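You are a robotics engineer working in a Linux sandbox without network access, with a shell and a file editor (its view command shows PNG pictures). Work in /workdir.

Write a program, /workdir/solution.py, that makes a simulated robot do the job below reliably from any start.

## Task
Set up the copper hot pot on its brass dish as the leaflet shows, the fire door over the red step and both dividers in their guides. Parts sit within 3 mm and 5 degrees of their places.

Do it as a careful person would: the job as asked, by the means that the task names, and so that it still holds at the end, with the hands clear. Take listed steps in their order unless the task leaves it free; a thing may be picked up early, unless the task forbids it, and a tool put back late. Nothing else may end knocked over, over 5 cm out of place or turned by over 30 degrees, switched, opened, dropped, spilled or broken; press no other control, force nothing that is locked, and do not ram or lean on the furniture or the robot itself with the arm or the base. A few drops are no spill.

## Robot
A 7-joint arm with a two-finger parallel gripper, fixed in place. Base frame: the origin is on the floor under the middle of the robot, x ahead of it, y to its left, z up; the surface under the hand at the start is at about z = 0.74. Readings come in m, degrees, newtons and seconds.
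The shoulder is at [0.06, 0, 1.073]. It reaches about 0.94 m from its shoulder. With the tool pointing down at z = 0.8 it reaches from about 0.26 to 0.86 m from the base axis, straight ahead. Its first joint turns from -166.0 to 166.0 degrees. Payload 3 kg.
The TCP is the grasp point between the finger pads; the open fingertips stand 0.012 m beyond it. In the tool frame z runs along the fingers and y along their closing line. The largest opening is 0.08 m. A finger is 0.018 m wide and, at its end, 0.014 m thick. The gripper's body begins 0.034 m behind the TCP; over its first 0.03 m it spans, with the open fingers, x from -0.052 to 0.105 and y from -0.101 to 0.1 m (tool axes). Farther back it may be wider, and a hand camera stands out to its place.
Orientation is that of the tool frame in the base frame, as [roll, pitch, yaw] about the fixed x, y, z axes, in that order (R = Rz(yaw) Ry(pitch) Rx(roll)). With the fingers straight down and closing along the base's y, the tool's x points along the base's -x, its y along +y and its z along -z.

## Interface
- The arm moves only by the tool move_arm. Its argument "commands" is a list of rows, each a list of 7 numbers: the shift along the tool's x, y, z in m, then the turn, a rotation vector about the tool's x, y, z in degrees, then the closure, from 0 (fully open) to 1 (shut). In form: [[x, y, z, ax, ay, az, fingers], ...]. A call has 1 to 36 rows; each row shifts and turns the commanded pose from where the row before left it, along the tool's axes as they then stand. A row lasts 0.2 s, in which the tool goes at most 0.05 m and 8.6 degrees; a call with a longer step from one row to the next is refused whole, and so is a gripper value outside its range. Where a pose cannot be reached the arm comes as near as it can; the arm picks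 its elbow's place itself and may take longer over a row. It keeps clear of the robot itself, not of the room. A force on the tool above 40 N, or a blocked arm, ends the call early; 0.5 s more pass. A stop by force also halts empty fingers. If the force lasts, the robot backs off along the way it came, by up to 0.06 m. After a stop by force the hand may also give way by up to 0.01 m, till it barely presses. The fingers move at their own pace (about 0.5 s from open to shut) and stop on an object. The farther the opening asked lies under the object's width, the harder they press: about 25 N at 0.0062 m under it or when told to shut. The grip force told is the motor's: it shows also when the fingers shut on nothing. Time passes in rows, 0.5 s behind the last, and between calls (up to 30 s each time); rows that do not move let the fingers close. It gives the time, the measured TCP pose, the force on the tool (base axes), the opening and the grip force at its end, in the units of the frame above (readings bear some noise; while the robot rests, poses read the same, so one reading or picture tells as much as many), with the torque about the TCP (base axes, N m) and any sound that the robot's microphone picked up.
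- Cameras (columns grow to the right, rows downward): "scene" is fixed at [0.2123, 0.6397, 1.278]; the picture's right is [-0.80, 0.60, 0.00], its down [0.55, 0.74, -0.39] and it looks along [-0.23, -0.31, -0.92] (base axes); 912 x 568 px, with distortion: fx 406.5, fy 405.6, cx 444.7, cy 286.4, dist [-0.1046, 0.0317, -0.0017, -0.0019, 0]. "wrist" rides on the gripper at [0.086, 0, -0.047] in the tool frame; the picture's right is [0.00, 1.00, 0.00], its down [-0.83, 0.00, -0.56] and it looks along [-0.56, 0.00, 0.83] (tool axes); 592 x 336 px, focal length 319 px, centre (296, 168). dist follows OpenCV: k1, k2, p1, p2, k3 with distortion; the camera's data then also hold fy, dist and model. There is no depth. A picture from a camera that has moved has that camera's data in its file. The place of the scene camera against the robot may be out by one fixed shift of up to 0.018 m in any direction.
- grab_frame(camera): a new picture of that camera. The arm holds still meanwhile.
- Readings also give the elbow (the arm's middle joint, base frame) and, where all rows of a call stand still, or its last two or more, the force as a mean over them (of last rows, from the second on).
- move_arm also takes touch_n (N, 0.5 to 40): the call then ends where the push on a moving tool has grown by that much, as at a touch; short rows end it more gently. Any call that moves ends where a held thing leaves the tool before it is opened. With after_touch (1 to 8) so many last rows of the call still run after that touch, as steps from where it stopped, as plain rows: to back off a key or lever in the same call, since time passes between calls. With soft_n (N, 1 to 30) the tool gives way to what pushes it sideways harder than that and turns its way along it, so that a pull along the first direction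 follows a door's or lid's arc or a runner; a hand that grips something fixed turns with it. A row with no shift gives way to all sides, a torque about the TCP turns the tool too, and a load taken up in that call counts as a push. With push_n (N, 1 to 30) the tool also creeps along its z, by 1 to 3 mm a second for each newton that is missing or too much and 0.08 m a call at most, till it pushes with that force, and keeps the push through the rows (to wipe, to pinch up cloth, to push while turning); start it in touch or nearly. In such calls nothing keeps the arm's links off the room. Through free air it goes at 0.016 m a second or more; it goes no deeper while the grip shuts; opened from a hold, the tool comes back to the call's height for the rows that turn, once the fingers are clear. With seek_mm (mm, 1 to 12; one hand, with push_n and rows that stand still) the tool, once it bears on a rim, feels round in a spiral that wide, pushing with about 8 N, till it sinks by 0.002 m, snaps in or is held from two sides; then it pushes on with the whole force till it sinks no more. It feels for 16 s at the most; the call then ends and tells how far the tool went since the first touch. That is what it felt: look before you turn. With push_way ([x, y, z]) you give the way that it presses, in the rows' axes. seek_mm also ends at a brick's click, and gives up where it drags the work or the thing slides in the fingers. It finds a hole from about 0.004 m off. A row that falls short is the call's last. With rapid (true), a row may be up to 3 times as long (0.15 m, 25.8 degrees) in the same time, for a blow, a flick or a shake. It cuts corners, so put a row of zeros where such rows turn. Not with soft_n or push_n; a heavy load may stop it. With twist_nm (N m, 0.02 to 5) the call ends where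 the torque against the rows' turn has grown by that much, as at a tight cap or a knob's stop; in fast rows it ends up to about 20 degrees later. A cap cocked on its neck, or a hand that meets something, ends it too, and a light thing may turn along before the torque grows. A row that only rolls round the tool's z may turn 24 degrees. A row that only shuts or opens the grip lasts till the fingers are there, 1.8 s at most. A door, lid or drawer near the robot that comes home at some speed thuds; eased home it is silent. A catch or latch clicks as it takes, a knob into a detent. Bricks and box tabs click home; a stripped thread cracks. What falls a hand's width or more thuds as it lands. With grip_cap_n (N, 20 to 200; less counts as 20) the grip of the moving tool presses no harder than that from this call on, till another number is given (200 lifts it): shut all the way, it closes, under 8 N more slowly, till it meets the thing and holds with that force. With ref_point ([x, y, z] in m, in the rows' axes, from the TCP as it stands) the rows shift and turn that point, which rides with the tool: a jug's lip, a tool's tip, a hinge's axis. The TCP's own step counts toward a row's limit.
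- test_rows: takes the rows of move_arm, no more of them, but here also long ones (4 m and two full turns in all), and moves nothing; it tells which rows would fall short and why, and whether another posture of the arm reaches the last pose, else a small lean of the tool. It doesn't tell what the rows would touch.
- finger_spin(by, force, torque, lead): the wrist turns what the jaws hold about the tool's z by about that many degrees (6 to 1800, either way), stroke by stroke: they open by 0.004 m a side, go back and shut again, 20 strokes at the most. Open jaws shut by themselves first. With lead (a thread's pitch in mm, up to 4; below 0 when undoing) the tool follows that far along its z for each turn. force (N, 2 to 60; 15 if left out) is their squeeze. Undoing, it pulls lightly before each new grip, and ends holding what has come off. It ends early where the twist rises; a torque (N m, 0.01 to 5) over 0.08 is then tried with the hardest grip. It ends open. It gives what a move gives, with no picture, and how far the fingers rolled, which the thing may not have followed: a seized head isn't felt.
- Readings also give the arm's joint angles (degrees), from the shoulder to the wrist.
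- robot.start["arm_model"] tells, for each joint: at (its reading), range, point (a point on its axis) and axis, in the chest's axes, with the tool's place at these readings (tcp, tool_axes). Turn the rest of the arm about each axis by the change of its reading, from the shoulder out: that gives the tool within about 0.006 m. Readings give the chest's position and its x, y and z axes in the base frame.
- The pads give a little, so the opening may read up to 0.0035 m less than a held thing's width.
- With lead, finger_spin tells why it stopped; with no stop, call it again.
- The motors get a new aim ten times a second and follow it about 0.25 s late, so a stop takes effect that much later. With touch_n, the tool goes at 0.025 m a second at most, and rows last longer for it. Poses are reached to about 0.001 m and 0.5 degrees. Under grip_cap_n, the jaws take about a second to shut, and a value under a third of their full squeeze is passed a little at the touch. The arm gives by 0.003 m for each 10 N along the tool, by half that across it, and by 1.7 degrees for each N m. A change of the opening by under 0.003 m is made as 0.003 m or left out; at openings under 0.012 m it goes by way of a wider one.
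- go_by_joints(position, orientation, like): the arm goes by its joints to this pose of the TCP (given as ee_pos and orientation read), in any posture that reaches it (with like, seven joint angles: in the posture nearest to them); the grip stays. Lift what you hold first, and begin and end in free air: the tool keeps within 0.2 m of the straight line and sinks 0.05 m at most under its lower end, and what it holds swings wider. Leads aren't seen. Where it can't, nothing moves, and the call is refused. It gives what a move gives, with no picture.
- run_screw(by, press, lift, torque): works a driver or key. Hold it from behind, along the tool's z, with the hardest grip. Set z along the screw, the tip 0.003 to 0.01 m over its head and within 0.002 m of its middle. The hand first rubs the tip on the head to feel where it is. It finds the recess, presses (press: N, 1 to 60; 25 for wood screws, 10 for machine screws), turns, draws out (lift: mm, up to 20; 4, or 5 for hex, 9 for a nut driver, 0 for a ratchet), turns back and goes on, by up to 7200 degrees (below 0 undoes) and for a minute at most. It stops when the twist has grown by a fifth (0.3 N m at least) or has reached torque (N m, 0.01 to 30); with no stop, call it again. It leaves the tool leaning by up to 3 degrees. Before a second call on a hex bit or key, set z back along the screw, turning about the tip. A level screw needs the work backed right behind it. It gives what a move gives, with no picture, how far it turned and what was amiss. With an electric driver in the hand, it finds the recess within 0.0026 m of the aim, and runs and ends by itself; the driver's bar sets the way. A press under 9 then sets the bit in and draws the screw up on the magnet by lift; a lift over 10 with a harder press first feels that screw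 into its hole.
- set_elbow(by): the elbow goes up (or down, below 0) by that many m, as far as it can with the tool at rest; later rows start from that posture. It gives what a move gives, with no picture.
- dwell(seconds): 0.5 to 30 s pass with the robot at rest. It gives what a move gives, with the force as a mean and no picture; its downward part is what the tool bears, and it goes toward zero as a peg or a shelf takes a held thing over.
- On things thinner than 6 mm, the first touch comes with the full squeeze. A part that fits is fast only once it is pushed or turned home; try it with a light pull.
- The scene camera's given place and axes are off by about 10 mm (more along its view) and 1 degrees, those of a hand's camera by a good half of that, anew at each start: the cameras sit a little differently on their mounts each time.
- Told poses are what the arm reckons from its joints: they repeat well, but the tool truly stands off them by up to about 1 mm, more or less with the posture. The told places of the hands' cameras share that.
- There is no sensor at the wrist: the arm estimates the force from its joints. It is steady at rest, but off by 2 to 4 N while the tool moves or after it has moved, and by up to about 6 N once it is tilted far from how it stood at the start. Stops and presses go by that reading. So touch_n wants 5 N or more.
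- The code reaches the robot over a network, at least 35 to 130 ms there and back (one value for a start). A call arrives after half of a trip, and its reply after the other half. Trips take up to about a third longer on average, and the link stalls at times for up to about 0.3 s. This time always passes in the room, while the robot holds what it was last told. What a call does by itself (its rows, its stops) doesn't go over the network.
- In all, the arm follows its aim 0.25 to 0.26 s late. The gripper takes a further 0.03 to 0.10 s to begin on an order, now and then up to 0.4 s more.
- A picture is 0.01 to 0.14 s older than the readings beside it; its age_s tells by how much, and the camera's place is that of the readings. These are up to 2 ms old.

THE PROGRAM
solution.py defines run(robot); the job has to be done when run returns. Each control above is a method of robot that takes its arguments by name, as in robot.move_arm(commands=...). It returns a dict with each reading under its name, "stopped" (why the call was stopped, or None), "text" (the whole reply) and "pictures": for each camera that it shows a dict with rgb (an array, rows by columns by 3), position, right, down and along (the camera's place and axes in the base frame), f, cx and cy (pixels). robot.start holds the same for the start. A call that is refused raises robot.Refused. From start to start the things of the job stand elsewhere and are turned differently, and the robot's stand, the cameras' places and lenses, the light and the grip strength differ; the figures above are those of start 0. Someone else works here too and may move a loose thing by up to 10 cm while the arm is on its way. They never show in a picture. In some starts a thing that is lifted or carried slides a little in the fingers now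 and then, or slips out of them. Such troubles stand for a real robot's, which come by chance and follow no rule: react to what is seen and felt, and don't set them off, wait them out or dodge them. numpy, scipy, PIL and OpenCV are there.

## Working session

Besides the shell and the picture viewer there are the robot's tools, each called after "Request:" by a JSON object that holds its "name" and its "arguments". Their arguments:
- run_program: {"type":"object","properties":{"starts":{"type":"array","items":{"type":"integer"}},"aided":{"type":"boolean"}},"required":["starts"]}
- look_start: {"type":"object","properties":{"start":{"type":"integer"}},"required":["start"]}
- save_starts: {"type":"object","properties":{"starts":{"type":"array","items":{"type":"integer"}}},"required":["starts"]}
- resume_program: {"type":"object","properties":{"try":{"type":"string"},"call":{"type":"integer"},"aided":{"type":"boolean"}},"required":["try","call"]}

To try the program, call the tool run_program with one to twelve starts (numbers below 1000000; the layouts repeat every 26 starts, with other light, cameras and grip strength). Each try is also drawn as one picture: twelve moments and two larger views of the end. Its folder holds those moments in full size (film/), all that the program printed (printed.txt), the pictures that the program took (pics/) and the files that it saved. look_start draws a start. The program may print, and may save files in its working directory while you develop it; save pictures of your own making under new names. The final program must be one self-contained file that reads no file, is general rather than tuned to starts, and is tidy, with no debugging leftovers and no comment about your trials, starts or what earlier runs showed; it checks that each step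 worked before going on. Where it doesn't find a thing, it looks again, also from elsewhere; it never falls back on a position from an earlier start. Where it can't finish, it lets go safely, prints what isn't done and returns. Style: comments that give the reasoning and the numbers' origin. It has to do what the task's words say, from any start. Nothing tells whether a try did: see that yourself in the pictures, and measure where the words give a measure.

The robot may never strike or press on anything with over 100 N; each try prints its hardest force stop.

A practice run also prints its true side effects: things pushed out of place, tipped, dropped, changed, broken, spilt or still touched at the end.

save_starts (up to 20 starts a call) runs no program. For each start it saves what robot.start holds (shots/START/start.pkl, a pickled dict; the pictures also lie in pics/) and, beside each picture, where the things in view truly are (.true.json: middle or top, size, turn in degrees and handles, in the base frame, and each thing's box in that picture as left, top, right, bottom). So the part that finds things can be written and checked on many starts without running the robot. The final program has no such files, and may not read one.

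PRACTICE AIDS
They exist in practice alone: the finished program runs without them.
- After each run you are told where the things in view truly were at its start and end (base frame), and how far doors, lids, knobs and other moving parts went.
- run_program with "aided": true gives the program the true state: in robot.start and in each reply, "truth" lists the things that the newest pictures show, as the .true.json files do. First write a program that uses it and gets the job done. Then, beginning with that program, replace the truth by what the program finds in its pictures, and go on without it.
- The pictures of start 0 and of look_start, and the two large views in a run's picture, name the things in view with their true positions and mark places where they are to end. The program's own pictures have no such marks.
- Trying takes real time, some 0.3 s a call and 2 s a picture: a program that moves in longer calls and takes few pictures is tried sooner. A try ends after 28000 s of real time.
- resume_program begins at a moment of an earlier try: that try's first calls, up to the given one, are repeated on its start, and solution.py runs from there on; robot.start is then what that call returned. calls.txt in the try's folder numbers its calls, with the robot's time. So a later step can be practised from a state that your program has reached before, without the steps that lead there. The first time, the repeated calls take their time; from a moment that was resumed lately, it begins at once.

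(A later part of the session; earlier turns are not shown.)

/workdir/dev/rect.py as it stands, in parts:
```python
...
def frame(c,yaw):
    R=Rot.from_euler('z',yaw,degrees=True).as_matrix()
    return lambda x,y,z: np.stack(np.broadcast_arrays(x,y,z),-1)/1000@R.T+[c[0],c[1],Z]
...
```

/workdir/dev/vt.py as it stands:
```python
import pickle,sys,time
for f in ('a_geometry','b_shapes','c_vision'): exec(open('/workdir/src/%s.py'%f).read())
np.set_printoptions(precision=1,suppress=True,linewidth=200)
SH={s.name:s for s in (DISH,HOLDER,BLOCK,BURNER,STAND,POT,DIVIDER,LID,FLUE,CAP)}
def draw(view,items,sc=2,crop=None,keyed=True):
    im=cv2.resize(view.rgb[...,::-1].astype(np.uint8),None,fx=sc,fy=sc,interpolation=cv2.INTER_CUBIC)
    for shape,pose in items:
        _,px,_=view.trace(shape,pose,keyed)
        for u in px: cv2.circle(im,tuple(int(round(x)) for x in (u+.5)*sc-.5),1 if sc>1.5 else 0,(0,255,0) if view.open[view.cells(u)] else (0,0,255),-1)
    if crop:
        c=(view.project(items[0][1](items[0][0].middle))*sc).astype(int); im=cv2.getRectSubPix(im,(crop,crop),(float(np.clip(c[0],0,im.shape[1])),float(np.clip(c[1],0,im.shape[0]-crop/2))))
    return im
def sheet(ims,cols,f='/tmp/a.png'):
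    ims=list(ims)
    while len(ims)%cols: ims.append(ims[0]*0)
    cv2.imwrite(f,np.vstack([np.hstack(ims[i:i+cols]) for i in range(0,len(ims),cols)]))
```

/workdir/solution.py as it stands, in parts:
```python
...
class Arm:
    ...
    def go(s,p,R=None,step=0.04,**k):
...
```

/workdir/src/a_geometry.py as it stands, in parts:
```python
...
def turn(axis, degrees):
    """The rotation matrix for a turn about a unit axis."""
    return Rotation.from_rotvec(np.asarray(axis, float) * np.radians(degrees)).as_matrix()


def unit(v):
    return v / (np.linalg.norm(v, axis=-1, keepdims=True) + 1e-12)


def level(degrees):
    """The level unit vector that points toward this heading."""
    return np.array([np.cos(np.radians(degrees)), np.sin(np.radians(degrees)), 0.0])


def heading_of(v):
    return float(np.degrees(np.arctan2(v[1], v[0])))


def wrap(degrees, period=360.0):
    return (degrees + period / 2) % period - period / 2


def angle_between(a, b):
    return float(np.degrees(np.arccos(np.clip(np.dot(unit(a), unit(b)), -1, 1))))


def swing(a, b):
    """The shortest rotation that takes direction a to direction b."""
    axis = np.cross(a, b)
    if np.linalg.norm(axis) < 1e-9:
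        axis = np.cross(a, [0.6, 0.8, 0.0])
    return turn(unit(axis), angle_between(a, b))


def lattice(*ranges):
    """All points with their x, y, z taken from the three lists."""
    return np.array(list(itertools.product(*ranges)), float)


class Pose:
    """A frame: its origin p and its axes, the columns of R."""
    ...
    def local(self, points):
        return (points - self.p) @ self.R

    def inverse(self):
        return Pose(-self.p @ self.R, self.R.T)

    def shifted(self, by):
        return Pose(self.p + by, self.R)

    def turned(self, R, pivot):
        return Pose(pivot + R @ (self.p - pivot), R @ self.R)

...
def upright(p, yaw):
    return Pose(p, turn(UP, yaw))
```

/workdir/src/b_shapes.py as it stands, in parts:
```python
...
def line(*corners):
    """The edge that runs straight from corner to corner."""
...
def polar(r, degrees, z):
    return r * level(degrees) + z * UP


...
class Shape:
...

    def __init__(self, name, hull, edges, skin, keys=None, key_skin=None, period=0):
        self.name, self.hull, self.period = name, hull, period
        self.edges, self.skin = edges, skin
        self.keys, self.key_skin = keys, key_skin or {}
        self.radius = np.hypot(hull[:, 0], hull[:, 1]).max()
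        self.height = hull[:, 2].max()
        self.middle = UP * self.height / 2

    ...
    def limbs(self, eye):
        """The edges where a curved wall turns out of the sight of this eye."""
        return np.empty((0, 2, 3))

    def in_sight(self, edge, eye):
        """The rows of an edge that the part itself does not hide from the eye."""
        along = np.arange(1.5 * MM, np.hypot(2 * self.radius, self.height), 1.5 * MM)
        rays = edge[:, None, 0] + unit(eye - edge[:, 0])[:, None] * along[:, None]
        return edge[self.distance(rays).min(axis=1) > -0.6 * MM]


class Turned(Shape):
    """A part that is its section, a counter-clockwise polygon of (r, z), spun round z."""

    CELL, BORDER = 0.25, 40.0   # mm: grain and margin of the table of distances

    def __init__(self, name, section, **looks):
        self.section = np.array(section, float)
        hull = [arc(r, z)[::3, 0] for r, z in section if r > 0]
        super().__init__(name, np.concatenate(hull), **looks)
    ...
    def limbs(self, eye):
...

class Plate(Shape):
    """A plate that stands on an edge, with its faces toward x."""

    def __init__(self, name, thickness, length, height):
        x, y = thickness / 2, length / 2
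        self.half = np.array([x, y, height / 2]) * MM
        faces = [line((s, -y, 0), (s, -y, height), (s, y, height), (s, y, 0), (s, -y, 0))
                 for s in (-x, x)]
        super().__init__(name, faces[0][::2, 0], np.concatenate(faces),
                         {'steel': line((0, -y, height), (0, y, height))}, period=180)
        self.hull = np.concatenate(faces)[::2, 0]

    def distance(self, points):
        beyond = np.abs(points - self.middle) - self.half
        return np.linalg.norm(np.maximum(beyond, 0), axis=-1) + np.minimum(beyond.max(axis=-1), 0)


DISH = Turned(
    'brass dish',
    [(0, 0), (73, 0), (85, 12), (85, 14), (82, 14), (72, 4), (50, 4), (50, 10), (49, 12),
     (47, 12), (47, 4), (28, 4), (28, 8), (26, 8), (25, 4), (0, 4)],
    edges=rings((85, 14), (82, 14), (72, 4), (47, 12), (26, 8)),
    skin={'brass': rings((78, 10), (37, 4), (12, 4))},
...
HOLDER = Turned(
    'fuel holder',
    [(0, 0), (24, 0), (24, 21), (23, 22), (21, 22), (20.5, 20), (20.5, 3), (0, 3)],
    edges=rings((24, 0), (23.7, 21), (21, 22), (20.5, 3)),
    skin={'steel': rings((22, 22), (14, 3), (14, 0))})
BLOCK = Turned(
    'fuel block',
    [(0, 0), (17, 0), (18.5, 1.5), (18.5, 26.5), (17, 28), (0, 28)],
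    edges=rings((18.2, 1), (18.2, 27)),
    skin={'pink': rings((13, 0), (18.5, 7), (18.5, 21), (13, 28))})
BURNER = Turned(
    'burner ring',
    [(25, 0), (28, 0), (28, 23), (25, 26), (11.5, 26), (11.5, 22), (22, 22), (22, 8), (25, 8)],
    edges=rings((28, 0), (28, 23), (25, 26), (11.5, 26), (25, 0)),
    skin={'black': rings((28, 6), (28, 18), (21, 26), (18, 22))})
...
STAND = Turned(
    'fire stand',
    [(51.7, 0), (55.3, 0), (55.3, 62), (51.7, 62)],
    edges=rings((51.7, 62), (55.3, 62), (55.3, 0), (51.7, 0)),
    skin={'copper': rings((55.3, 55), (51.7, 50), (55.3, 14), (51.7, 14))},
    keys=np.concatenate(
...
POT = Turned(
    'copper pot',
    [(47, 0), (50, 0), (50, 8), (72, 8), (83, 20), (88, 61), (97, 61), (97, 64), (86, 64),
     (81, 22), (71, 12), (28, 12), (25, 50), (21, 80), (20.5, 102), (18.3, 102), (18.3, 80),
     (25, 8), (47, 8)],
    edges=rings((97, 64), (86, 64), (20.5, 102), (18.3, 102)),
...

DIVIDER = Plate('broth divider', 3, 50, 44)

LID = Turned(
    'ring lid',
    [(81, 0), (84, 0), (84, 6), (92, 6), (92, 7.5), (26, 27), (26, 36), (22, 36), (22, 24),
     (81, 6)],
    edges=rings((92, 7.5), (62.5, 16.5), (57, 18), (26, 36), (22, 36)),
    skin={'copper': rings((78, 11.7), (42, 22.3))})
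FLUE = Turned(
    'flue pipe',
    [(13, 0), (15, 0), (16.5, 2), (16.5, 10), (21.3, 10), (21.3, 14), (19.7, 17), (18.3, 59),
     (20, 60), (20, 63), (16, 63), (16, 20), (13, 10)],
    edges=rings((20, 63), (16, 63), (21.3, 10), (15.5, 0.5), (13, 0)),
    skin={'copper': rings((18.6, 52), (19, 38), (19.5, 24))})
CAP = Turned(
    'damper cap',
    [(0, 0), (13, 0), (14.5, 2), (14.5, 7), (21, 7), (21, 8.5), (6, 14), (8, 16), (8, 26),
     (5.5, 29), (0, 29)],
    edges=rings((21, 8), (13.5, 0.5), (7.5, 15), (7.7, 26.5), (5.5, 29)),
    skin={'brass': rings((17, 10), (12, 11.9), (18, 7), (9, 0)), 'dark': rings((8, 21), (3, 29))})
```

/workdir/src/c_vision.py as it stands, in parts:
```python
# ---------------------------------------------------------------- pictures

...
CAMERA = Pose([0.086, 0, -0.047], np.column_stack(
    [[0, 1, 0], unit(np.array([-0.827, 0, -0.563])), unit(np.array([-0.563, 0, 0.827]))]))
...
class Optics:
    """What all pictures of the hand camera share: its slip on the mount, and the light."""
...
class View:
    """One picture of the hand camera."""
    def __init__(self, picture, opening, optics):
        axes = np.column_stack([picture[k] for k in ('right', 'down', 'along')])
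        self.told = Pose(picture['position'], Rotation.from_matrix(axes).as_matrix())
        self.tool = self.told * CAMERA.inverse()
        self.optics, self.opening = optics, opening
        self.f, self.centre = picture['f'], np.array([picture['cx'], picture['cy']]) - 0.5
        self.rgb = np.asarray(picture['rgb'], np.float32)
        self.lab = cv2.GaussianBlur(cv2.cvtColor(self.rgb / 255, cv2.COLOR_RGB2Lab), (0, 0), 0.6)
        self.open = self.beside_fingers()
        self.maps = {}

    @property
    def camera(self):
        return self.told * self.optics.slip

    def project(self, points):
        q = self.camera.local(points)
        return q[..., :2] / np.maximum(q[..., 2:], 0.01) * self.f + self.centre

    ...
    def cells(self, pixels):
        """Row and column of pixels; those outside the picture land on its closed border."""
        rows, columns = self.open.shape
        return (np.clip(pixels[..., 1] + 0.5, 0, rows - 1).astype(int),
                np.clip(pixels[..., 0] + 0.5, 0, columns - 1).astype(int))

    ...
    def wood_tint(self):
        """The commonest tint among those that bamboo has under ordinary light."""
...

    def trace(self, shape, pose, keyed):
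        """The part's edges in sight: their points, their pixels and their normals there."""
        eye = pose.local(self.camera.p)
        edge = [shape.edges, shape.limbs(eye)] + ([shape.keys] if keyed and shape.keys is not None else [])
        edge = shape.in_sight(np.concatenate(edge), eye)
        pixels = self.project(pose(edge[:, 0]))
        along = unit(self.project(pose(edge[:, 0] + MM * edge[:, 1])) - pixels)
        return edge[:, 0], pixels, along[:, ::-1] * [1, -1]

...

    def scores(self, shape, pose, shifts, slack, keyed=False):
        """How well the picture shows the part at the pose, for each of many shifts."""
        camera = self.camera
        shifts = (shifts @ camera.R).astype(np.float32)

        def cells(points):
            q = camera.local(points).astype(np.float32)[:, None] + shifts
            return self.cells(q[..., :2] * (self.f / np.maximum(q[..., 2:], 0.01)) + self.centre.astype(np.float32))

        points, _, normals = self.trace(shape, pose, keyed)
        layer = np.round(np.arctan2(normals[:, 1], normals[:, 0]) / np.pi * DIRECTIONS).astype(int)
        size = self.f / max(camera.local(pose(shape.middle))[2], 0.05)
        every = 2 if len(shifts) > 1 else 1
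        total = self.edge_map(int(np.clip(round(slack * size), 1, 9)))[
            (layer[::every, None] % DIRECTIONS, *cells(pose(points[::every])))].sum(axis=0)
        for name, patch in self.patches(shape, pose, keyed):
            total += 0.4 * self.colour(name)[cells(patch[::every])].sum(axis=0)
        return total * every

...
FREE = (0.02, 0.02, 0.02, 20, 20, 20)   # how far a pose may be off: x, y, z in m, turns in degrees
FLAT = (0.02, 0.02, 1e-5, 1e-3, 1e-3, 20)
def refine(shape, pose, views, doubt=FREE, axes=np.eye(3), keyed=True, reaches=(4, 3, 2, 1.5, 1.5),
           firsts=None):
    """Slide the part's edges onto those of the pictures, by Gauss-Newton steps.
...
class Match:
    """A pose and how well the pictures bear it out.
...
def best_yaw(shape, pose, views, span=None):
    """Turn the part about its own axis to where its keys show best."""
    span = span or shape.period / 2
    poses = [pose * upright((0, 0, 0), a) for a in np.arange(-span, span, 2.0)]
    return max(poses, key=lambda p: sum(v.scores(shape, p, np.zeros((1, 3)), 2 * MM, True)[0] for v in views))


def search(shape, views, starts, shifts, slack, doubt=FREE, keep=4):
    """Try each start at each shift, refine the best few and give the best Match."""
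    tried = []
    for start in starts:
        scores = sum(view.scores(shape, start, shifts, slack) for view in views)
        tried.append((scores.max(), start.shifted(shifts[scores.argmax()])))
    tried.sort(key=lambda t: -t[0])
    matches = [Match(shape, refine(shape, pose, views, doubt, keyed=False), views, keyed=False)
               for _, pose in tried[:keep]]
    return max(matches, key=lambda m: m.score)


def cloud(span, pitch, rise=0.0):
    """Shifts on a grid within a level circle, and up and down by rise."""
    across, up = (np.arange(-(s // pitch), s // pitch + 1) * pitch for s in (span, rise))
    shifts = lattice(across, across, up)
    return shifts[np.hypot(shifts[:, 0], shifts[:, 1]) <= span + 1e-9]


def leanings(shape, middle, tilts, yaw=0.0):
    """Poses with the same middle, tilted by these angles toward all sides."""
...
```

View /tmp/a.png

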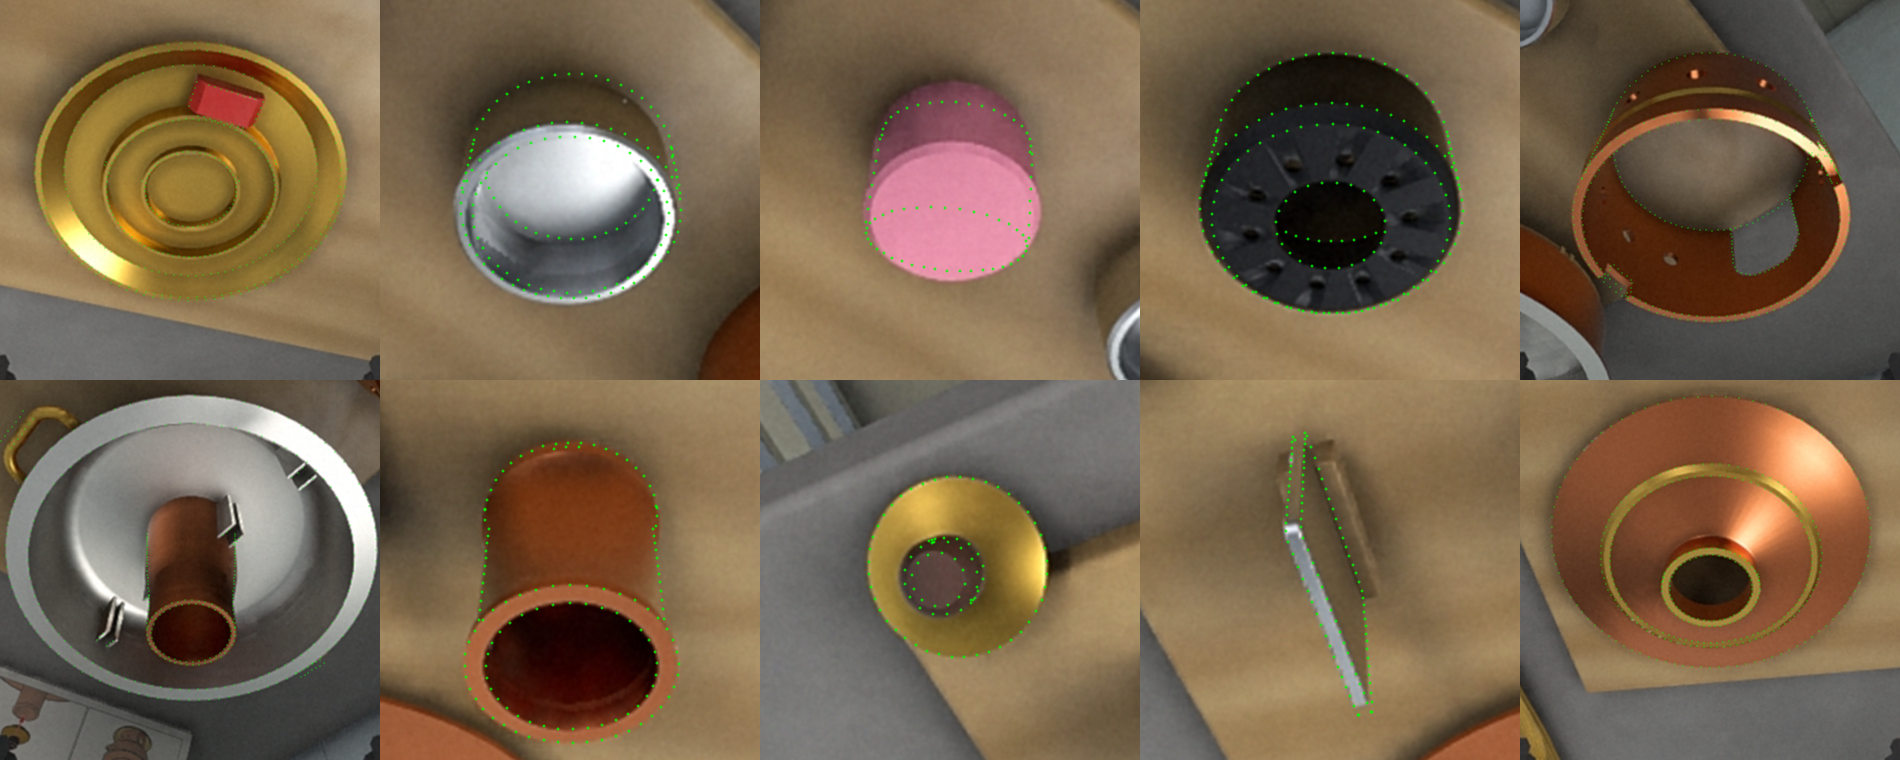

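```bash
cd /workdir && python3 - <<'E'
import re
s=open('src/b_shapes.py').read()
a=s.index('class Plate(Shape):'); b=s.index('DISH = Turned(')
s=s[:a]+'''class Box(Shape):
    """A part that is a plain block of this size."""

    def __init__(self, name, size, **looks):
        self.half = np.array(size) * MM / 2
        hull = lattice(*[np.linspace(-h, h, min(int(h / 0.004), 5) + 2) for h in self.half])
        super().__init__(name, hull + UP * self.half[2], **looks)

    def distance(self, points):
        beyond = np.abs(points - self.middle) - self.half
        return np.linalg.norm(np.maximum(beyond, 0), axis=-1) + np.minimum(beyond.max(axis=-1), 0)


# The board's front edge, toward -y, is the robot's side. Two racks on it hold the dividers.
BOARD = Box('bamboo board', (740, 340, 12), skin={}, edges=line(
    (-370, -170, 12), (370, -170, 12), (370, 170, 12), (-370, 170, 12), (-370, -170, 12))[::3])
RACK = Box('rack', (12, 36, 12), skin={}, edges=None)
RACKS = [Pose(np.array([x, -115, 12]) * MM) for x in (230, 310)]

'''+s[b:]
s=s.replace("DIVIDER = Plate('broth divider', 3, 50, 44)","""DIVIDER = Box(
    'broth divider', (3, 50, 44),
    edges=np.concatenate([line((x, -25, 0), (x, -25, 44), (x, 25, 44), (x, 25, 0), (x, -25, 0))
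                          for x in (-1.5, 1.5)]),
    skin={'steel': line((0, -25, 44), (0, 25, 44))},
    period=180)""")
s=s.replace("def __init__(self, name, hull, edges, skin, keys=None, key_skin=None, period=0):","def __init__(self, name, hull, edges, skin, keys=None, key_skin=None, period=0):")
a=s.index('    def in_sight(self, edge, eye):'); b=s.index('class Turned(Shape):')
s=s[:a]+'''    def hides(self, points, eye):
        """Which of the points (own frame) the part hides from the eye."""
        toward = unit(eye - points)
        span = np.hypot(self.radius, self.height / 2)
        nearest = ((self.middle - points) * toward).sum(axis=1)
        along = np.maximum(nearest - span, 1.5 * MM)[:, None] + np.arange(0, 2 * min(span, 0.11), 1.5 * MM)
        return self.distance(points[:, None] + toward[:, None] * along[..., None]).min(axis=1) < -0.6 * MM


'''+s[b:]
open('src/b_shapes.py','w').write(s)

s=open('src/c_vision.py').read()
s=s.replace("        self.maps = {}\n","        self.maps = {}\n        self.blockers = []   # (shape, pose) of things that may stand in the way\n",1)
a=s.index('    def trace(self'); b=s.index('    def scores(self')
s=s[:a]+'''    def in_sight(self, shape, pose, edge):
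        """The rows of an edge that neither the part itself nor a blocker hides."""
        eye = self.camera.p
        edge = edge[~shape.hides(edge[:, 0], pose.local(eye))]
        for other, place in self.blockers:
            if other is not shape:
                edge = edge[~other.hides(place.local(pose(edge[:, 0])), place.local(eye))]
        return edge

    def trace(self, shape, pose, keyed):
        """The part's edges in sight: their points, their pixels and their normals there."""
        edge = [shape.edges, shape.limbs(pose.local(self.camera.p))]
        if keyed and shape.keys is not None:
            edge.append(shape.keys)
        edge = self.in_sight(shape, pose, np.concatenate(edge))
        pixels = self.project(pose(edge[:, 0]))
        along = unit(self.project(pose(edge[:, 0] + MM * edge[:, 1])) - pixels)
        return edge[:, 0], pixels, along[:, ::-1] * [1, -1]

    def patches(self, shape, pose, keyed):
        """For each colour, the points (base frame) of the part in sight that should show it."""
        for name, edge in [*shape.skin.items(), *(shape.key_skin.items() if keyed else ())]:
            yield name, pose(self.in_sight(shape, pose, edge)[:, 0])

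'''+s[b:]
a=s.index('def search('); b=s.index('def cloud(')
s=s[:a]+'''def best_shift(shape, pose, views, shifts, slack):
    scores = sum(view.scores(shape, pose, shifts, slack) for view in views)
    return scores.max(), pose.shifted(shifts[scores.argmax()])


def search(shape, views, starts, shifts, slack, doubt=FREE, axes=np.eye(3), keep=4):
    """Try each start at each shift, refine the best few and give the best Match."""
    tried = sorted((best_shift(shape, start, views, shifts, slack) for start in starts),
                   key=lambda t: -t[0])
    # A rim has two edges close together, and refining may catch the wrong one of them.
    # So a second search on a fine grid looks for a better hold nearby.
    fine = lattice(*[np.arange(-4, 5) * 0.8 * MM if d > MM else [0] for d in doubt[:3]]) @ axes.T
    poses = []
    for _, pose in tried[:keep]:
        poses.append(refine(shape, pose, views, doubt, axes, keyed=False))
        _, pose = best_shift(shape, pose, views, fine, 0.8 * MM)
        poses.append(refine(shape, pose, views, doubt, axes, keyed=False, reaches=(2, 2, 1.5, 1.5)))
    return max((Match(shape, pose, views, keyed=False) for pose in poses), key=lambda m: m.score)


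def peaks(points, values, apart, count):
    """The points with the highest values that lie at least so far apart."""
    values, found = values.copy(), []
    while len(found) < count and values.max() > -np.inf:
        found.append(points[values.argmax()])
        values[np.linalg.norm(points - found[-1], axis=1) < apart] = -np.inf
    return found


def spots(shape, views, places):
    """For each place, how much more of the part's colour is there than round about."""
    colour, size = next(iter(shape.skin)), max(shape.radius, shape.height / 2)
    inner, outer = ([r * size * level(a) for r in radii for a in range(0, 360, 30)]
                    for radii in ((0.35, 0.7), (1.9,)))
    total, count = np.zeros(len(places)), np.full(len(places), 0.5)
    for view in views:
        here, around = (view.colour(colour)[view.cells(view.project(places[:, None] + ring))].mean(axis=1)
                        for ring in (inner, outer))
        seen = view.open[view.cells(view.project(places))]
        total += (here - 0.7 * around) * seen
        count += seen
    return total / count


'''+s[b:]
open('src/c_vision.py','w').write(s)
E
cat > src/d_arm.py <<'E'
# ---------------------------------------------------------------- the arm

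SHOULDER = np.array([0.06, 0.0, 1.073])
STRETCH = 0.713        # upper arm and forearm reach 0.719 m; the rest keeps the elbow bent
BEARINGS = (-100, 190)  # the last joint allows -119 to 209 degrees; the elbow takes a share
WIDE = 0.08            # the largest opening


class Trouble(Exception):
    """A step went wrong in a way that a fresh look and another try may mend."""


class Slipped(Trouble):
    """The part is no longer between the fingers."""


def pointing_down(heading):
    """The tool's axes with the fingers straight down and the camera facing the heading."""
    return np.column_stack([-level(heading), level(heading + 90), -UP])


def azimuth(p):
    return heading_of(p - SHOULDER)


def split(tool):
    """A tool's turn as its lean off the vertical (a rotation vector) and its bearing.

    The bearing is the camera's heading less the arm's, which is what the last joint sets.
    """
    lean = swing(-UP, tool.axis)
    heading = heading_of(-lean.T @ tool.R[:, 0])
    middle = np.mean(BEARINGS)
    return Rotation.from_matrix(lean).as_rotvec(), middle + wrap(heading - azimuth(tool.p) - middle)


def wrist_of(tool):
    """The wrist's centre: 0.207 m behind the TCP and 0.088 m off its axis (arm_model)."""
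    back = tool.p - 0.207 * tool.axis
    inward = SHOULDER - back
    return back + 0.088 * unit(inward - tool.axis * (inward @ tool.axis))


def overreach(tool):
    return np.linalg.norm(wrist_of(tool) - SHOULDER) - STRETCH


def reachable(tool):
    return overreach(tool) <= 0 and BEARINGS[0] <= split(tool)[1] <= BEARINGS[1]


def drawn_in(tool):
    """The same pose, moved toward the shoulder if the arm would be overstretched."""
    excess = max(overreach(tool) - 0.003, 0)
    return tool.shifted(-excess * level(azimuth(tool.p)))


def between(a, b, stride):
    """Poses on the way from a to b, turning the way round that the last joint allows."""
    (lean_a, bearing_a), (lean_b, bearing_b) = split(a), split(b)
    start, end = azimuth(a.p) + bearing_a, azimuth(b.p) + bearing_b
    degrees = abs(end - start) + np.degrees(np.linalg.norm(lean_b - lean_a))
    # A row may turn 8.6 degrees; slow rows turn less.
    n = int(max(np.linalg.norm(b.p - a.p) / stride, degrees / min(7.5, 300 * stride))) + 1
    return [Pose(a.p + s * (b.p - a.p),
                 Rotation.from_rotvec(lean_a + s * (lean_b - lean_a)).as_matrix()
                 @ pointing_down(start + s * (end - start))) for s in np.arange(1, n + 1) / n]


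def hand_points(opening):
    """Points on the outside of fingers, gripper and wrist in the tool frame."""
    gap = opening / 2 / MM
    finger = np.concatenate([lattice([-9, 0, 9], [gap, gap + thick / 2, gap + thick], [z]) for z, thick
                             in ((12, 14), (6, 14), (0, 15), (-8, 17), (-16, 20), (-25, 24))])
    across = np.linspace(-101, 101, 21)
    return MM * np.concatenate([
        finger, finger * [1, -1, 1],
        lattice([-18, 0, 18], across, [-34]), lattice([-24, 24], across, [-48, -70, -95]),
        lattice([-30, -41, -52], [-18, 0, 18], [-45, -78]),                  # the box on its back
        [[x, y, z] for x, z in ((40, -70), (55, -70), (70, -63), (85, -54), (101, -45), (115, -70))
         for y in (-20, 0, 20)],                                             # the hand camera
        [polar(r, a, z) for r, z in ((55, -110), (55, -150), (60, -200)) for a in range(0, 360, 30)]])


class Arm:
    """Moves the tool through poses of the base frame and watches over what it holds."""

    def __init__(self, robot):
        self.robot, self.reading = robot, robot.start
        self.opening = WIDE   # the one asked
        self.held = None      # the width of what is held

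    @property
    def tool(self):
        return Pose(self.reading['ee_pos'],
                    Rotation.from_euler('xyz', self.reading['orientation'], degrees=True).as_matrix())

    @property
    def width(self):
        return self.reading['grip_width']

    def rows(self, goals, stride):
        rows, at = [], self.tool
        for goal in goals:
            for pose in between(at, goal, stride):
                change = at.inverse() * pose
                spin = Rotation.from_matrix(change.R).as_rotvec(degrees=True)
                rows.append([*change.p.tolist(), *spin.tolist(), 1 - self.opening / WIDE])
                at = pose
        return rows

    def send(self, rows, **options):
        """Run rows and tell whether they were stopped."""
        for i in range(0, len(rows), 36):
            self.reading = self.robot.move_arm(commands=rows[i:i + 36], **options)
            # Empty fingers shut: the width falls by at least half.
            if self.held and self.width < self.held / 2:
                self.held = None
                raise Slipped('it slipped out of the fingers')
            if self.reading['stopped']:
                return True
        return False

    def move(self, *goals, stride=0.04):
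        """Go through free air. A still row at the end lets the arm settle."""
        rows = self.rows(goals, stride)
        if self.send(rows + [[0.0] * 6 + rows[-1][6:]]):
            raise Trouble('a move was stopped: ' + self.reading['stopped'])
        if np.linalg.norm(self.tool.p - goals[-1].p) > 0.01:
            raise Trouble('the arm fell short of its goal')

    def feel(self, goal, stride=0.001, newtons=6):
        """Go slowly, and tell whether something was touched. The force is good to 4 N."""
        return self.send(self.rows([goal], stride), touch_n=newtons)

    def set_fingers(self, opening):
        self.opening, self.held = opening, None
        self.send([[0.0] * 6 + [1 - opening / WIDE]])

    def can_follow(self, *goals):
        rows = self.rows(goals, 0.05)
        return len(rows) > 36 or not self.robot.test_rows(commands=rows)['would fall short']


E
cat > src/e_job.py <<'E'
# ---------------------------------------------------------------- the job

class Part:
    """A part and its place in the leaflet. Lengths are given in mm.

    base, seat: the part that it goes on, and where its foot then is in that part's frame.
    entry: how far over its seat it may first touch. fall: how far it may drop into its seat
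    where the hand cannot go all the way. width, tip: its width where it is held, and how
    near to its foot the fingertips come.
    """

    def __init__(self, shape, base=None, seat=(0, 0, 0), entry=0, fall=0, width=0, tip=0):
        self.shape, self.name, self.base = shape, shape.name, base
        self.seat = Pose(np.array(seat) * MM)
        self.entry, self.fall, self.width, self.tip = entry * MM, fall * MM, width * MM, tip * MM
        self.pose = None      # where it was last seen
        self.placed = False

    @property
    def middle(self):
        return self.pose(self.shape.middle)

    @property
    def opening(self):
        """The opening to go round it with: 5 mm a side at least, 9 for the wide parts."""
        return min(self.width + (0.018 if self.width > 0.01 else 0.011), WIDE)

    def grips(self):
        """The tool's poses, in the part's frame, in which it may be held."""
        if self.shape is STAND:
            # Too wide for the jaws: pinch its wall, 30 degrees or more away from the notches.
            return [Pose(polar(0.0535, a, self.tip + 0.012), pointing_down(a + side))
                    for a in range(0, 360, 15) if abs(wrap(a, 180)) >= 30 for side in (-90, 90)]
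        headings = (90, 270) if self.shape is DIVIDER else range(0, 360, 15)
        asides = (0, -0.008, 0.008, -0.015, 0.015) if self.shape is DIVIDER else (0,)
        # Leaning about the closing line lengthens the reach. The fingertips stand 12 mm
        # beyond the TCP and their corners 9 mm beside it.
        return [Pose([0, aside, self.tip + level(abs(lean)) @ [0.012, 0.009, 0]],
                     pointing_down(heading) @ turn([0, 1, 0], lean))
                for heading in headings for aside in asides for lean in range(-32, 33, 8)]

    def goals(self):
        """The poses in which it counts as seated."""
        base = self.base.pose
        seat = upright(base.p, base.yaw) * self.seat
        return [seat * upright((0, 0, 0), a) for a in range(0, 360, self.shape.period or 15)]


def leaflet():
    """The parts in the order of the leaflet's steps."""
    dish = Part(DISH)
    holder = Part(HOLDER, dish, (0, 0, 4), entry=4, width=48, tip=10)
    block = Part(BLOCK, holder, (0, 0, 3), entry=19, fall=8, width=37, tip=17)
    burner = Part(BURNER, holder, (0, 0, 14), entry=17, width=56, tip=10)
    stand = Part(STAND, dish, (0, 0, 4), entry=13, width=4, tip=43)
    pot = Part(POT, stand, (0, 0, 54), entry=8, width=42, tip=81)
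    near, far = (Part(DIVIDER, pot, (0, y, 12), entry=38, fall=22, width=3, tip=36) for y in (-54, 54))
    lid = Part(LID, pot, (0, 0, 58), entry=44, width=52, tip=28)
    flue = Part(FLUE, pot, (0, 0, 92), entry=10, width=38, tip=37)
    cap = Part(CAP, flue, (0, 0, 56), entry=7, width=16, tip=15)
    return [dish, holder, block, burner, stand, pot, near, far, lid, flue, cap]


def awkwardness(tool):
    """What a pose costs: leaning, and a last joint far from the middle of its range."""
    lean, bearing = split(tool)
    return np.degrees(np.linalg.norm(lean)) / 8 + (abs(bearing - 20) / 90) ** 2


def believable(match):
    """A true fit finds most of the edges and colours; chance finds about a quarter of the edges."""
    return match.edges > 0.4 and match.colour > 0.55 and match.seen > 0.15


class Job:
    def __init__(self, robot):
        self.robot, self.arm, self.optics = robot, Arm(robot), Optics()
        self.parts = leaflet()
        self.dish = self.parts[0]
        self.board = None   # its pose; its foot is the table's top
        self.load = None    # the part in the hand, and its pose in the tool frame

    # ------------------------------------------------------------ room to move

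    @property
    def floor(self):
        """The height of the board's top."""
        return self.board.p[2] + BOARD.height

    def room(self, points, but=()):
        """How far the points are from the nearest thing, leaving out some parts."""
        x, y, z = self.board.local(points).T
        # The table's top; the wall 0.15 m beyond the board's left end; the leaflet, which
        # stands 0.03 m behind the board's left half and leans back.
        gaps = [z.min(), x.min() + 0.52, np.maximum(0.2 + 0.3 * z - y, x - 0.1).min()]
        things = [(BOARD, self.board)] + [(RACK, self.board * rack) for rack in RACKS]
        things += [(p.shape, p.pose) for p in self.parts if p.pose and p not in but]
        for shape, pose in things:
            rough = np.linalg.norm(points - pose(shape.middle), axis=1) - np.hypot(shape.radius, shape.height / 2)
            near = rough < 0.03
            gaps.append(shape.distance(pose.local(points[near])).min() if near.any() else rough.min())
        return min(gaps)

    def hand_room(self, tool, opening, but=()):
        wrist = wrist_of(tool) + 0.065 * np.array([-UP, *[level(a) for a in range(0, 360, 90)]])
        return self.room(np.concatenate([tool(hand_points(opening)), wrist]), but)

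    def lowest(self, tool):
        """The least height of the TCP at which hand and load pass over all things here."""
        points = hand_points(self.arm.held or WIDE)
        if self.load:
            points = np.concatenate([points, self.load[1](self.load[0].shape.hull)])
        points = points @ tool.R.T + tool.p * [1, 1, 0]
        # The low parts, up to 29 mm, are passed over wherever someone may have put them.
        least = self.floor + 0.04 - points[:, 2].min()
        z = self.floor + 0.36
        while z > least:
            spare = self.room(points + z * UP) - 0.015
            if spare < 0.003:
                return z
            z -= spare
        return least

    def travel(self, goal):
        """Go to a pose over the things in between. A load is kept as low as they allow."""
        start = self.arm.tool
        way = [start] + between(start, goal, 0.025)
        need = np.array([self.lowest(pose) for pose in way])
        need = np.maximum(need, np.maximum(np.r_[need[1:], 0], np.r_[0, need[:-1]]))
        if not self.load:
            need = np.maximum(need, [pose.p[2] for pose in way])
        need[[0, -1]] = np.maximum(need[[0, -1]], [start.p[2], goal.p[2]])
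        # No dipping between two high stretches.
        heights = np.minimum(np.maximum.accumulate(need), np.maximum.accumulate(need[::-1])[::-1])
        way = [drawn_in(Pose([*pose.p[:2], z], pose.R)) for pose, z in zip(way, heights)]
        self.arm.move(*way, goal, stride=0.03 if self.load else 0.045)

    # ------------------------------------------------------------ looking

    def picture(self):
        view = View(self.robot.grab_frame(camera='wrist')['pictures']['wrist'], self.arm.width, self.optics)
        view.blockers = [(p.shape, p.pose) for p in self.parts if p.placed]
        return view

    def viewpoint(self, target, bearing, distance, pitch):
        """The tool's pose for looking at a point, tipped toward the robot where it is far."""
        R = pointing_down(azimuth(target) + bearing) @ turn([0, 1, 0], pitch - 56)
        tool = Pose(target - R @ CAMERA([0, 0, distance]), R)
        for _ in range(20):
            if overreach(tool) > -0.01:
                tool = tool.turned(turn(level(azimuth(target) + 90), -2), target)
        return tool

    def look(self, target, bearing, distance, pitch=56):
        self.arm.opening = WIDE
        tool = self.viewpoint(target, bearing, distance, pitch)
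        while self.hand_room(tool, WIDE) < 0.03 and distance < 0.45:
            distance += 0.02
            tool = self.viewpoint(target, bearing, distance, pitch)
        self.travel(drawn_in(tool))
        return self.picture()

    def find_dish(self):
        """Sweep round from high up till the dish shows, and guess the board from it."""
        start = self.arm.tool
        for swept in (0, -35, 35, -70, 70, -105, 105):
            heading = azimuth(start.p) + swept
            if abs(heading) > 130:
                continue
            self.arm.move(Pose([*self.arm.tool.p[:2], 1.08], self.arm.tool.R),
                          Pose([*(SHOULDER + 0.46 * level(heading))[:2], 1.08], pointing_down(heading)))
            view = self.picture()
            self.optics.wood = view.wood_tint()[1]
            # The table is at about 0.74 m, the board 12 mm thick.
            middle = [*(SHOULDER + 0.62 * level(heading))[:2], 0.752]
            places = cloud(0.42, 0.006) + middle
            scores = view.scores(DISH, Pose(), places, 0.006)
            for place in peaks(places, scores, 0.05, 3):
                match = search(DISH, [view], [Pose(place)], cloud(0.009, 0.003, 0.018), 0.003,
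                               (0.02, 0.02, 0.02, 1, 1, 1))
                if believable(match) and match.seen > 0.7:
                    self.dish.pose = upright(match.pose.p, best_yaw(DISH, match.pose, [view]).yaw)
                    self.board = self.dish.pose * Pose([0, -0.045, -BOARD.height])
                    return
        raise Trouble('the brass dish is nowhere to be seen')

    def calibrate(self):
        """Find the camera's slip on its mount from how the dish looks from all sides."""
        dish = self.dish
        views = [self.look(dish.middle, bearing, distance, pitch) for bearing, distance, pitch
                 in ((-75, 0.25, 56), (0, 0.28, 42), (10, 0.2, 56), (90, 0.24, 72), (170, 0.25, 56))]
        self.optics.wood = max(view.wood_tint() for view in views)[1]
        loose = (0.02, 0.02, 0.02, 1, 1, 1)
        firsts = [search(DISH, [view], [dish.pose], cloud(0.03, 0.003, 0.018), 0.003, loose).pose
                  for view in views]
        firsts = [best_yaw(DISH, pose, [view]) for pose, view in zip(firsts, views)]
        pose = refine(DISH, upright(firsts[0].p, firsts[0].yaw), views, (0.03, 0.03, 0.03, 1e-3, 1e-3, 20),
                      reaches=(2, 4, 3, 2, 1.5, 1.5, 1.5), firsts=firsts)
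        if min(Match(DISH, pose, [view]).edges for view in views) < 0.5:
            self.optics.slip = Pose()
            raise Trouble('the pictures of the dish do not agree')
        dish.pose, dish.placed = pose, True
        self.board = pose * Pose([0, -0.045, -BOARD.height])

    def overview(self, bearing=0):
        """Three pictures that together show the whole board and the table round it."""
        order = sorted((-0.26, 0.26), key=lambda x: np.linalg.norm(self.board([x, 0, 0]) - self.arm.tool.p))
        views = []
        for x in (order[0], 0, order[1]):
            target = self.board([x, -0.04, 0.03])
            square = wrap(self.board.yaw + 90 - azimuth(target))
            views.append(self.look(target, square + bearing, 0.38, 62))
            views[-1].blockers = []
        return views

    def survey(self):
        """Find the board's outline and all the parts, the big ones first."""
        views = self.overview()
        starts = [self.board * upright((0, 0, 0), a) for a in (0, -2, 2, -5, 5)]
        self.board = search(BOARD, views, starts, cloud(0.1, 0.004), 0.004, FLAT).pose
        for part, rack in zip((p for p in self.parts if p.shape is DIVIDER), RACKS):
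            part.pose = self.board * rack
        for part in sorted(self.parts, key=lambda p: -p.shape.radius):
            if not part.pose:
                part.pose = self.spot(part, views)

    def fit(self, part, views, middle, span):
        """The best Match of a part in any attitude, with its middle near the given point."""
        shape = part.shape
        if shape is DIVIDER:
            starts = leanings(shape, middle, [0], self.board.yaw)
        elif shape.radius > 0.05:
            starts = leanings(shape, middle, [0, 6, 12])
        else:
            starts = leanings(shape, middle, [0, 14, 28, 90, 180] + [126] * (shape is CAP))
        match = search(shape, views, starts, cloud(span, 0.003, 0.009), 0.003)
        if shape.keys is not None:
            match = Match(shape, refine(shape, best_yaw(shape, match.pose, views), views), views)
        return match

    def spot(self, part, views):
        """Where in these pictures a loose part is, or None."""
        shape = part.shape
        places = self.board(lattice(np.arange(-0.5, 0.5, 0.006), np.arange(-0.24, 0.24, 0.006), [0.009]))
        for other in self.parts:
            if other.pose and other is not part and other.shape is not DIVIDER:
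                places = places[np.linalg.norm((places - other.middle)[:, :2], axis=1) > other.shape.radius]
        if shape.radius > 0.05:
            values = sum(view.scores(shape, Pose(), places, 0.006) for view in views)
        else:
            values = spots(shape, views, places + shape.middle)
        matches = [self.fit(part, views, place + shape.middle, 0.015) for place in peaks(places, values, 0.03, 3)]
        matches = [m for m in matches if believable(m)]
        return max(matches, key=lambda m: m.edges + 0.5 * m.colour).pose if matches else None

    def seek(self, part):
        """Search the whole table for a part that is not where it was."""
        part.pose = None
        for bearing in (0, 50, -50):
            part.pose = self.spot(part, self.overview(bearing))
            if part.pose:
                return
        raise Trouble('it is nowhere to be seen')

    def locate(self, part):
        """Measure a part closely from two sides, and give the pictures."""
        distance = 0.15 + part.shape.radius
        for bearings in ((65, -25), (-50, 40), (100, 10)):
            if not part.pose:
                self.seek(part)
            views = [self.look(part.middle, bearing, distance) for bearing in bearings]
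            match = self.fit(part, views, part.middle, 0.018)
            if all(believable(Match(part.shape, match.pose, [view])) for view in views):
                part.pose = match.pose
                return views
            part.pose = None
        raise Trouble('its pictures do not agree')

    # ------------------------------------------------------------ picking up

    def way_in(self, part, hold):
        """The best seated pose for a part held like this, and how far short the hand must stop."""
        goals = [g for g in part.goals() if reachable(g * hold.inverse())
                 and reachable(g.shifted((part.entry + 0.02) * UP) * hold.inverse())]
        goals.sort(key=lambda g: awkwardness(g * hold.inverse()))
        for short in np.arange(0, part.fall + MM, 2 * MM):
            for goal in goals:
                tool = goal.shifted(short * UP) * hold.inverse()
                if min(self.hand_room(tool, w, [part]) for w in (part.width, part.opening)) > 0.5 * MM:
                    return goal, short
        return None

    def choose_grip(self, part):
        """The handiest grip that has room round the part and can also put it in its place."""
        grips = [g for g in part.grips() if reachable(part.pose * g)]
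        grips.sort(key=lambda g: awkwardness(part.pose * g) + angle_between(g.axis, -UP) / 6
                   + (abs(g.p[1]) / 0.008 if part.shape is DIVIDER else 0))
        rooms = {}
        for wanted in (0.009, 0.005, 0.002, 0.0):
            for i, grip in enumerate(grips):
                if i not in rooms:
                    tool = part.pose * grip
                    rooms[i] = min(self.hand_room(tool.shifted(-back * tool.axis), part.opening, [part])
                                   for back in (0, 0.02, 0.045))
                if rooms[i] > wanted:
                    if self.way_in(part, grip.inverse()):
                        return grip
                    rooms[i] = -1
        raise Trouble('there is no room to take hold of it')

    def pick_up(self, part, grip, views):
        """Take the part with this grip, after a last look from just over it, and lift it."""
        arm, shape = self.arm, part.shape
        tool = part.pose * grip
        arm.opening = part.opening
        self.travel(drawn_in(tool.shifted(-0.045 * tool.axis)))
        view = self.picture()
        again = Match(shape, refine(shape, part.pose, [view], (0.003, 0.003, 0.001, 1, 1, 1)), [view])
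        if not believable(again) or np.linalg.norm(again.pose.p - part.pose.p) > 0.003:
            raise Trouble('it is no longer where it was')
        part.pose = refine(shape, part.pose, views + [view], reaches=(2, 1.5, 1.5))
        tool = part.pose * grip
        arm.move(tool.shifted(-0.03 * tool.axis), stride=0.01)
        if arm.feel(tool, 0.003, 8) and np.linalg.norm(arm.tool.p - tool.p) > 0.002:
            raise Trouble('the fingers met something on their way down')
        arm.set_fingers(0)
        if abs(arm.width - part.width) > min(0.004, part.width / 2):
            arm.set_fingers(part.opening)
            raise Trouble('the fingers did not close on it')
        # Closing centres the part between the pads; along them it stays as it stood.
        hold = grip.inverse()
        hold = hold.shifted((arm.tool.local(part.pose.p) - hold.p) * [1, 0, 1])
        arm.held, self.load, part.pose = arm.width, (part, hold), None
        arm.move(drawn_in(arm.tool.shifted(0.03 * UP)), stride=0.008)

    def check_hold(self, view):
        """Measure how the load sits in the fingers: it may have slid or swung between the pads."""
        part, hold = self.load
        tool = view.tool
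        starts = [(tool * hold).turned(turn(tool.R[:, 1], a), tool.p) for a in (0, -4, 4, -8, 8)]
        shifts = lattice(np.arange(-4, 5) * 1.5 * MM, [0], np.arange(-4, 8) * 1.5 * MM) @ tool.R.T
        match = search(part.shape, [view], starts, shifts, 1.5 * MM, (0.004, 0.0003, 0.004, 1, 4, 0.1), tool.R)
        return match

    # ------------------------------------------------------------ putting in place

    def put_in(self, part):
        """Lower the held part into its seat and let go."""
        arm = self.arm
        for _ in range(4):
            way = self.way_in(part, self.load[1])
            if not way:
                raise Trouble('held as it is, it cannot be put in')
            goal, short = way
            tool = goal * self.load[1].inverse()
            self.travel(tool.shifted((part.entry + 0.02) * UP))
            view = self.picture()
            self.check_hold(view)
            arm.move(tool.shifted((part.entry + 0.004) * UP), stride=0.008)
            touched = arm.feel(tool.shifted((short or -0.003) * UP))
            gap = arm.tool.p[2] - tool.p[2]
            self.seated(part, touched, gap, short)
            if not touched or gap < short + 0.003 or part.shape in (BURNER, CAP):
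                self.let_go(goal)
                return
            arm.move(tool.shifted((part.entry + 0.02) * UP), stride=0.008)
        raise Trouble('it does not go into its seat')

    def seated(self, *a):
        pass

    def let_go(self, pose):
        """Open round the load, which then stands at this pose, and rise clear of it."""
        part = self.load[0]
        self.arm.set_fingers(part.opening)
        part.pose, self.load = pose, None
        self.arm.move(drawn_in(self.arm.tool.shifted(0.04 * UP)), stride=0.008)

    def confirm(self, part):
        """Look whether the part sits in its seat."""
        shape, goal = part.shape, part.pose
        bearing = split(self.arm.tool)[1]
        view = self.look(part.middle, bearing, 0.15 + shape.radius, 66 if shape is DIVIDER else 56)
        match = search(shape, [view], [goal], cloud(0.004, 0.001), 0.001, FLAT)
        match = Match(shape, refine(shape, match.pose, [view], FLAT), [view])
        if not believable(match):
            raise Trouble('it does not sit in its place')
        part.pose, part.placed = match.pose, True

    # ------------------------------------------------------------ the steps

    def recover(self):
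        """After trouble: hand empty, open and up out of the way."""
        arm = self.arm
        if self.load and arm.held:
            self.let_go(arm.tool * self.load[1])
        self.load = None
        arm.move(drawn_in(arm.tool.shifted(0.04 * UP)), stride=0.01)

    def fit_in(self, part):
        """One step of the leaflet, tried again where it goes wrong."""
        for _ in range(4):
            try:
                views = self.locate(part)
                self.pick_up(part, self.choose_grip(part), views)
                self.put_in(part)
                self.confirm(part)
                return
            except Trouble as trouble:
                print(f'{part.name}: {trouble}')
                self.recover()
        raise Trouble(f'the {part.name} could not be put in its place')

    def work(self):
        self.find_dish()
        self.calibrate()
        self.survey()
        for part in self.parts[1:]:
            self.fit_in(part)


def run(robot):
    job = Job(robot)
    try:
        job.work()
    except Trouble as trouble:
        print('Not done:', trouble)
E
cat > dev/tail.py <<'E'


# ======== practice harness (not part of the final program) ========
import pickle, time, traceback, inspect
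np.set_printoptions(precision=1, suppress=True, linewidth=200)
LOG=[]; TRUTH={}; EVENTS=[]
class Proxy:
    def __init__(s,r): s.r=r; s.start=r.start; s.Refused=r.Refused; s.t=0; s.n=0
    def __getattr__(s,k):
        f=getattr(s.r,k)
        def g(**a):
            o=f(**a); s.n+=1
            s.t=o.get('time',s.t)
            if k=='move_arm':
                EVENTS.append((s.n,s.t,o['ee_pos'],o['grip_width'],o['stopped'],o['contact_force'],o['joint angles'],len(a['commands']),inspect.stack()[3].function))
                if o['stopped'] and 'as much as was asked' not in o['stopped']: print('   [call %d t=%.0f] STOP %s at %s'%(s.n,s.t,o['stopped'][:70],o['ee_pos']))
            if k=='grab_frame':
                s.last=o
            return o
        return g
def _truth(name,near):
    c=[t for t in LOG[-1]['truth'] if t['name']==name]
    return min(c,key=lambda t:np.linalg.norm(np.array(t['centre'])-near)) if c else None
def cmp(tag,shape,pose,m=None):
    if pose is None: print('  ',tag,shape.name,'NONE'); return
    mid=pose(shape.middle); t=_truth(shape.name,mid)
    o='   %-8s %-13s'%(tag,shape.name)
    o+=' err %s tilt %.1f/%d'%((mid-t['centre'])*1000,pose.tilt,t['tilt']) if t else ' at %s tilt %.1f'%(mid*1000,pose.tilt)
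    if shape.period: o+=' yaw %.1f/%s'%(pose.yaw,t and t['yaw'])
    if m: o+=' e%.2f c%.2f s%.2f'%(m.edges,m.colour,m.seen)
    print(o)
def hook(name):
    def deco(fn):
        old=getattr(Job,name)
        setattr(Job,name,lambda self,*a,**k: fn(self,lambda: old(self,*a,**k),*a,**k))
    return deco
@hook('picture')
def _(job,call):
    v=call(); o=job.robot.last
    st=[f.function for f in inspect.stack() if f.function in Job.__dict__ and f.function not in('picture','look','work')]
    LOG.append(dict(name=st[0] if st else '',part=getattr(job,'now',''),pic=o['pictures']['wrist'],w=job.arm.width,truth=o.get('truth',[]),slip=(job.optics.slip.p,job.optics.slip.R),wood=job.optics.wood,call=job.robot.n,
        parts=[(p.name,p.pose and (p.pose.p,p.pose.R),p.placed) for p in job.parts],load=job.load and (job.load[0].name,job.load[1].p,job.load[1].R),board=job.board and (job.board.p,job.board.R)))
    return v
@hook('calibrate')
def _(job,call):
    call(); cmp('calib',DISH,job.dish.pose); print('   slip',job.optics.slip.p*1000,Rotation.from_matrix(job.optics.slip.R).as_rotvec(degrees=True))
@hook('survey')
def _(job,call):
    call(); LOG[-1]['truth']=sum((l['truth'] for l in LOG[-3:]),[])
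    print('   board',job.board.p*1000,round(job.board.yaw,1),'missing',[p.name for p in job.parts if not p.pose])
    for p in job.parts:
        t=p.pose and _truth(p.name,p.middle)
        if t and (np.linalg.norm(p.middle-t['centre'])>.005 or abs(p.pose.tilt-t['tilt'])>10 and p.shape is not BLOCK): cmp('survey',p.shape,p.pose)
@hook('fit_in')
def _(job,call,part):
    job.now=part.name; print('== %s  call %d pic %d t=%.0f'%(part.name,job.robot.n,len(LOG),job.robot.t)); call()
@hook('locate')
def _(job,call,part):
    v=call(); cmp('locate',part.shape,part.pose,Match(part.shape,part.pose,v)); return v
@hook('seek')
def _(job,call,part):
    print('   seek, call %d pic %d'%(job.robot.n,len(LOG))); call(); cmp('seek',part.shape,part.pose)
@hook('check_hold')
def _(job,call,view):
    part,hold=job.load; cmp('hold0',part.shape,view.tool*hold); m=call(); cmp('hold',part.shape,m.pose,m); return m
@hook('seated')
def _(job,call,part,touched,gap,short):
    print('   seat: touched',touched,'gap %.1f short %.0f'%(gap*1000,short*1000),'lean %.0f bearing %.0f'%(angle_between(job.arm.tool.axis,-UP),split(job.arm.tool)[1]),job.arm.reading['contact_force'])
@hook('confirm')
def _(job,call,part):
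    call(); cmp('confirm',part.shape,part.pose)
    t=_truth(part.name,part.middle)
    if t: print('   true place',(job.dish.pose.local(np.array(t['centre']))-part.shape.middle)*1000)
_run=run
def run(robot):
    t=time.process_time(); p=Proxy(robot)
    try: _run(p)
    except Exception: print(traceback.format_exc())
    pickle.dump(LOG,open('log.pkl','wb')); pickle.dump(EVENTS,open('events.pkl','wb'))
    print('cpu %.0f s, %d pictures'%(time.process_time()-t,len(LOG)))
E
cat > dev/build.sh <<'E'
#!/bin/bash
cd /workdir; cat src/[0a-z]_*.py > solution.py
if [ "$1" != final ]; then cat dev/tail.py >> solution.py; fi
python3 -m py_compile solution.py && wc -l solution.py
E
chmod +x dev/build.sh; dev/build.sh; python3 dev/t1.py | cut -c1-120 | head -8; python3 - <<'E'
import sys; sys.path.insert(0,'/workdir')
import solution as s, numpy as np
j=s.Job.__new__(s.Job)
for pitch in (42,56,72):
    t=j.viewpoint(np.array([.6,0,.76]),0,.25,pitch); print(pitch,t.p,(t*s.CAMERA).axis, s.split(t))
t=j.viewpoint(np.array([.93,0,.76]),0,.25,56); print(t.p,t.axis,s.overreach(t))
E
```

```text
1274 solution.py
[17.5 32.5]
[(array([342.2, 539.6, 758.3]), -44), (array([341.4, 537.5, 759.4]), -44), (array([337.3, 537.7, 758.9]), -42), (array([
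[340.7 536.2 751.4] -44.3378311892648 [-1.1 -5.   3.7] [ 4.7  2.2 -3.5] {'pose': <__main__.Pose object at 0x7fa38cefdcd0
fuel holder    [0, 2] err [ 0.3 -0.3 -0.6] tilt 0.9/0 yaw -0.0/-45 sc 151 e 0.62 c 1.00 t 0.4
fuel holder    [0, 4] err [-0.3  0.1 -1. ] tilt 0.4/0 yaw 0.0/-45 sc 128 e 0.54 c 1.00 t 0.3
fuel holder    [0] err [ 0.4 -0.  -1.1] tilt 1.1/0 yaw 0.0/-45 sc 80 e 0.65 c 1.00 t 0.2
fuel block     [0, 2] err [ 0.1 -3.5 -0.5] tilt 178.8/0 yaw -13.0/-45 sc 19 e 0.46 c 0.47 t 0.3
fuel block     [0, 4] err [ 0.1 -3.1 -1. ] tilt 1.3/0 yaw -0.0/-45 sc 19 e 0.45 c 0.48 t 0.3
42 [0.5 0.  0.9] [ 0.7  0.  -0.7] (array([ 0. , -0.2,  0. ]), np.float64(0.0))
56 [0.5 0.  0.9] [ 0.6  0.  -0.8] (array([ 0., -0.,  0.]), np.float64(-5.502442945726216e-11))
72 [0.6 0.  0.9] [ 0.3  0.  -0.9] (array([0. , 0.3, 0. ]), np.float64(0.0))
[0.9 0.  0.9] [ 0.1 -0.  -1. ] -0.022253867647211267
```

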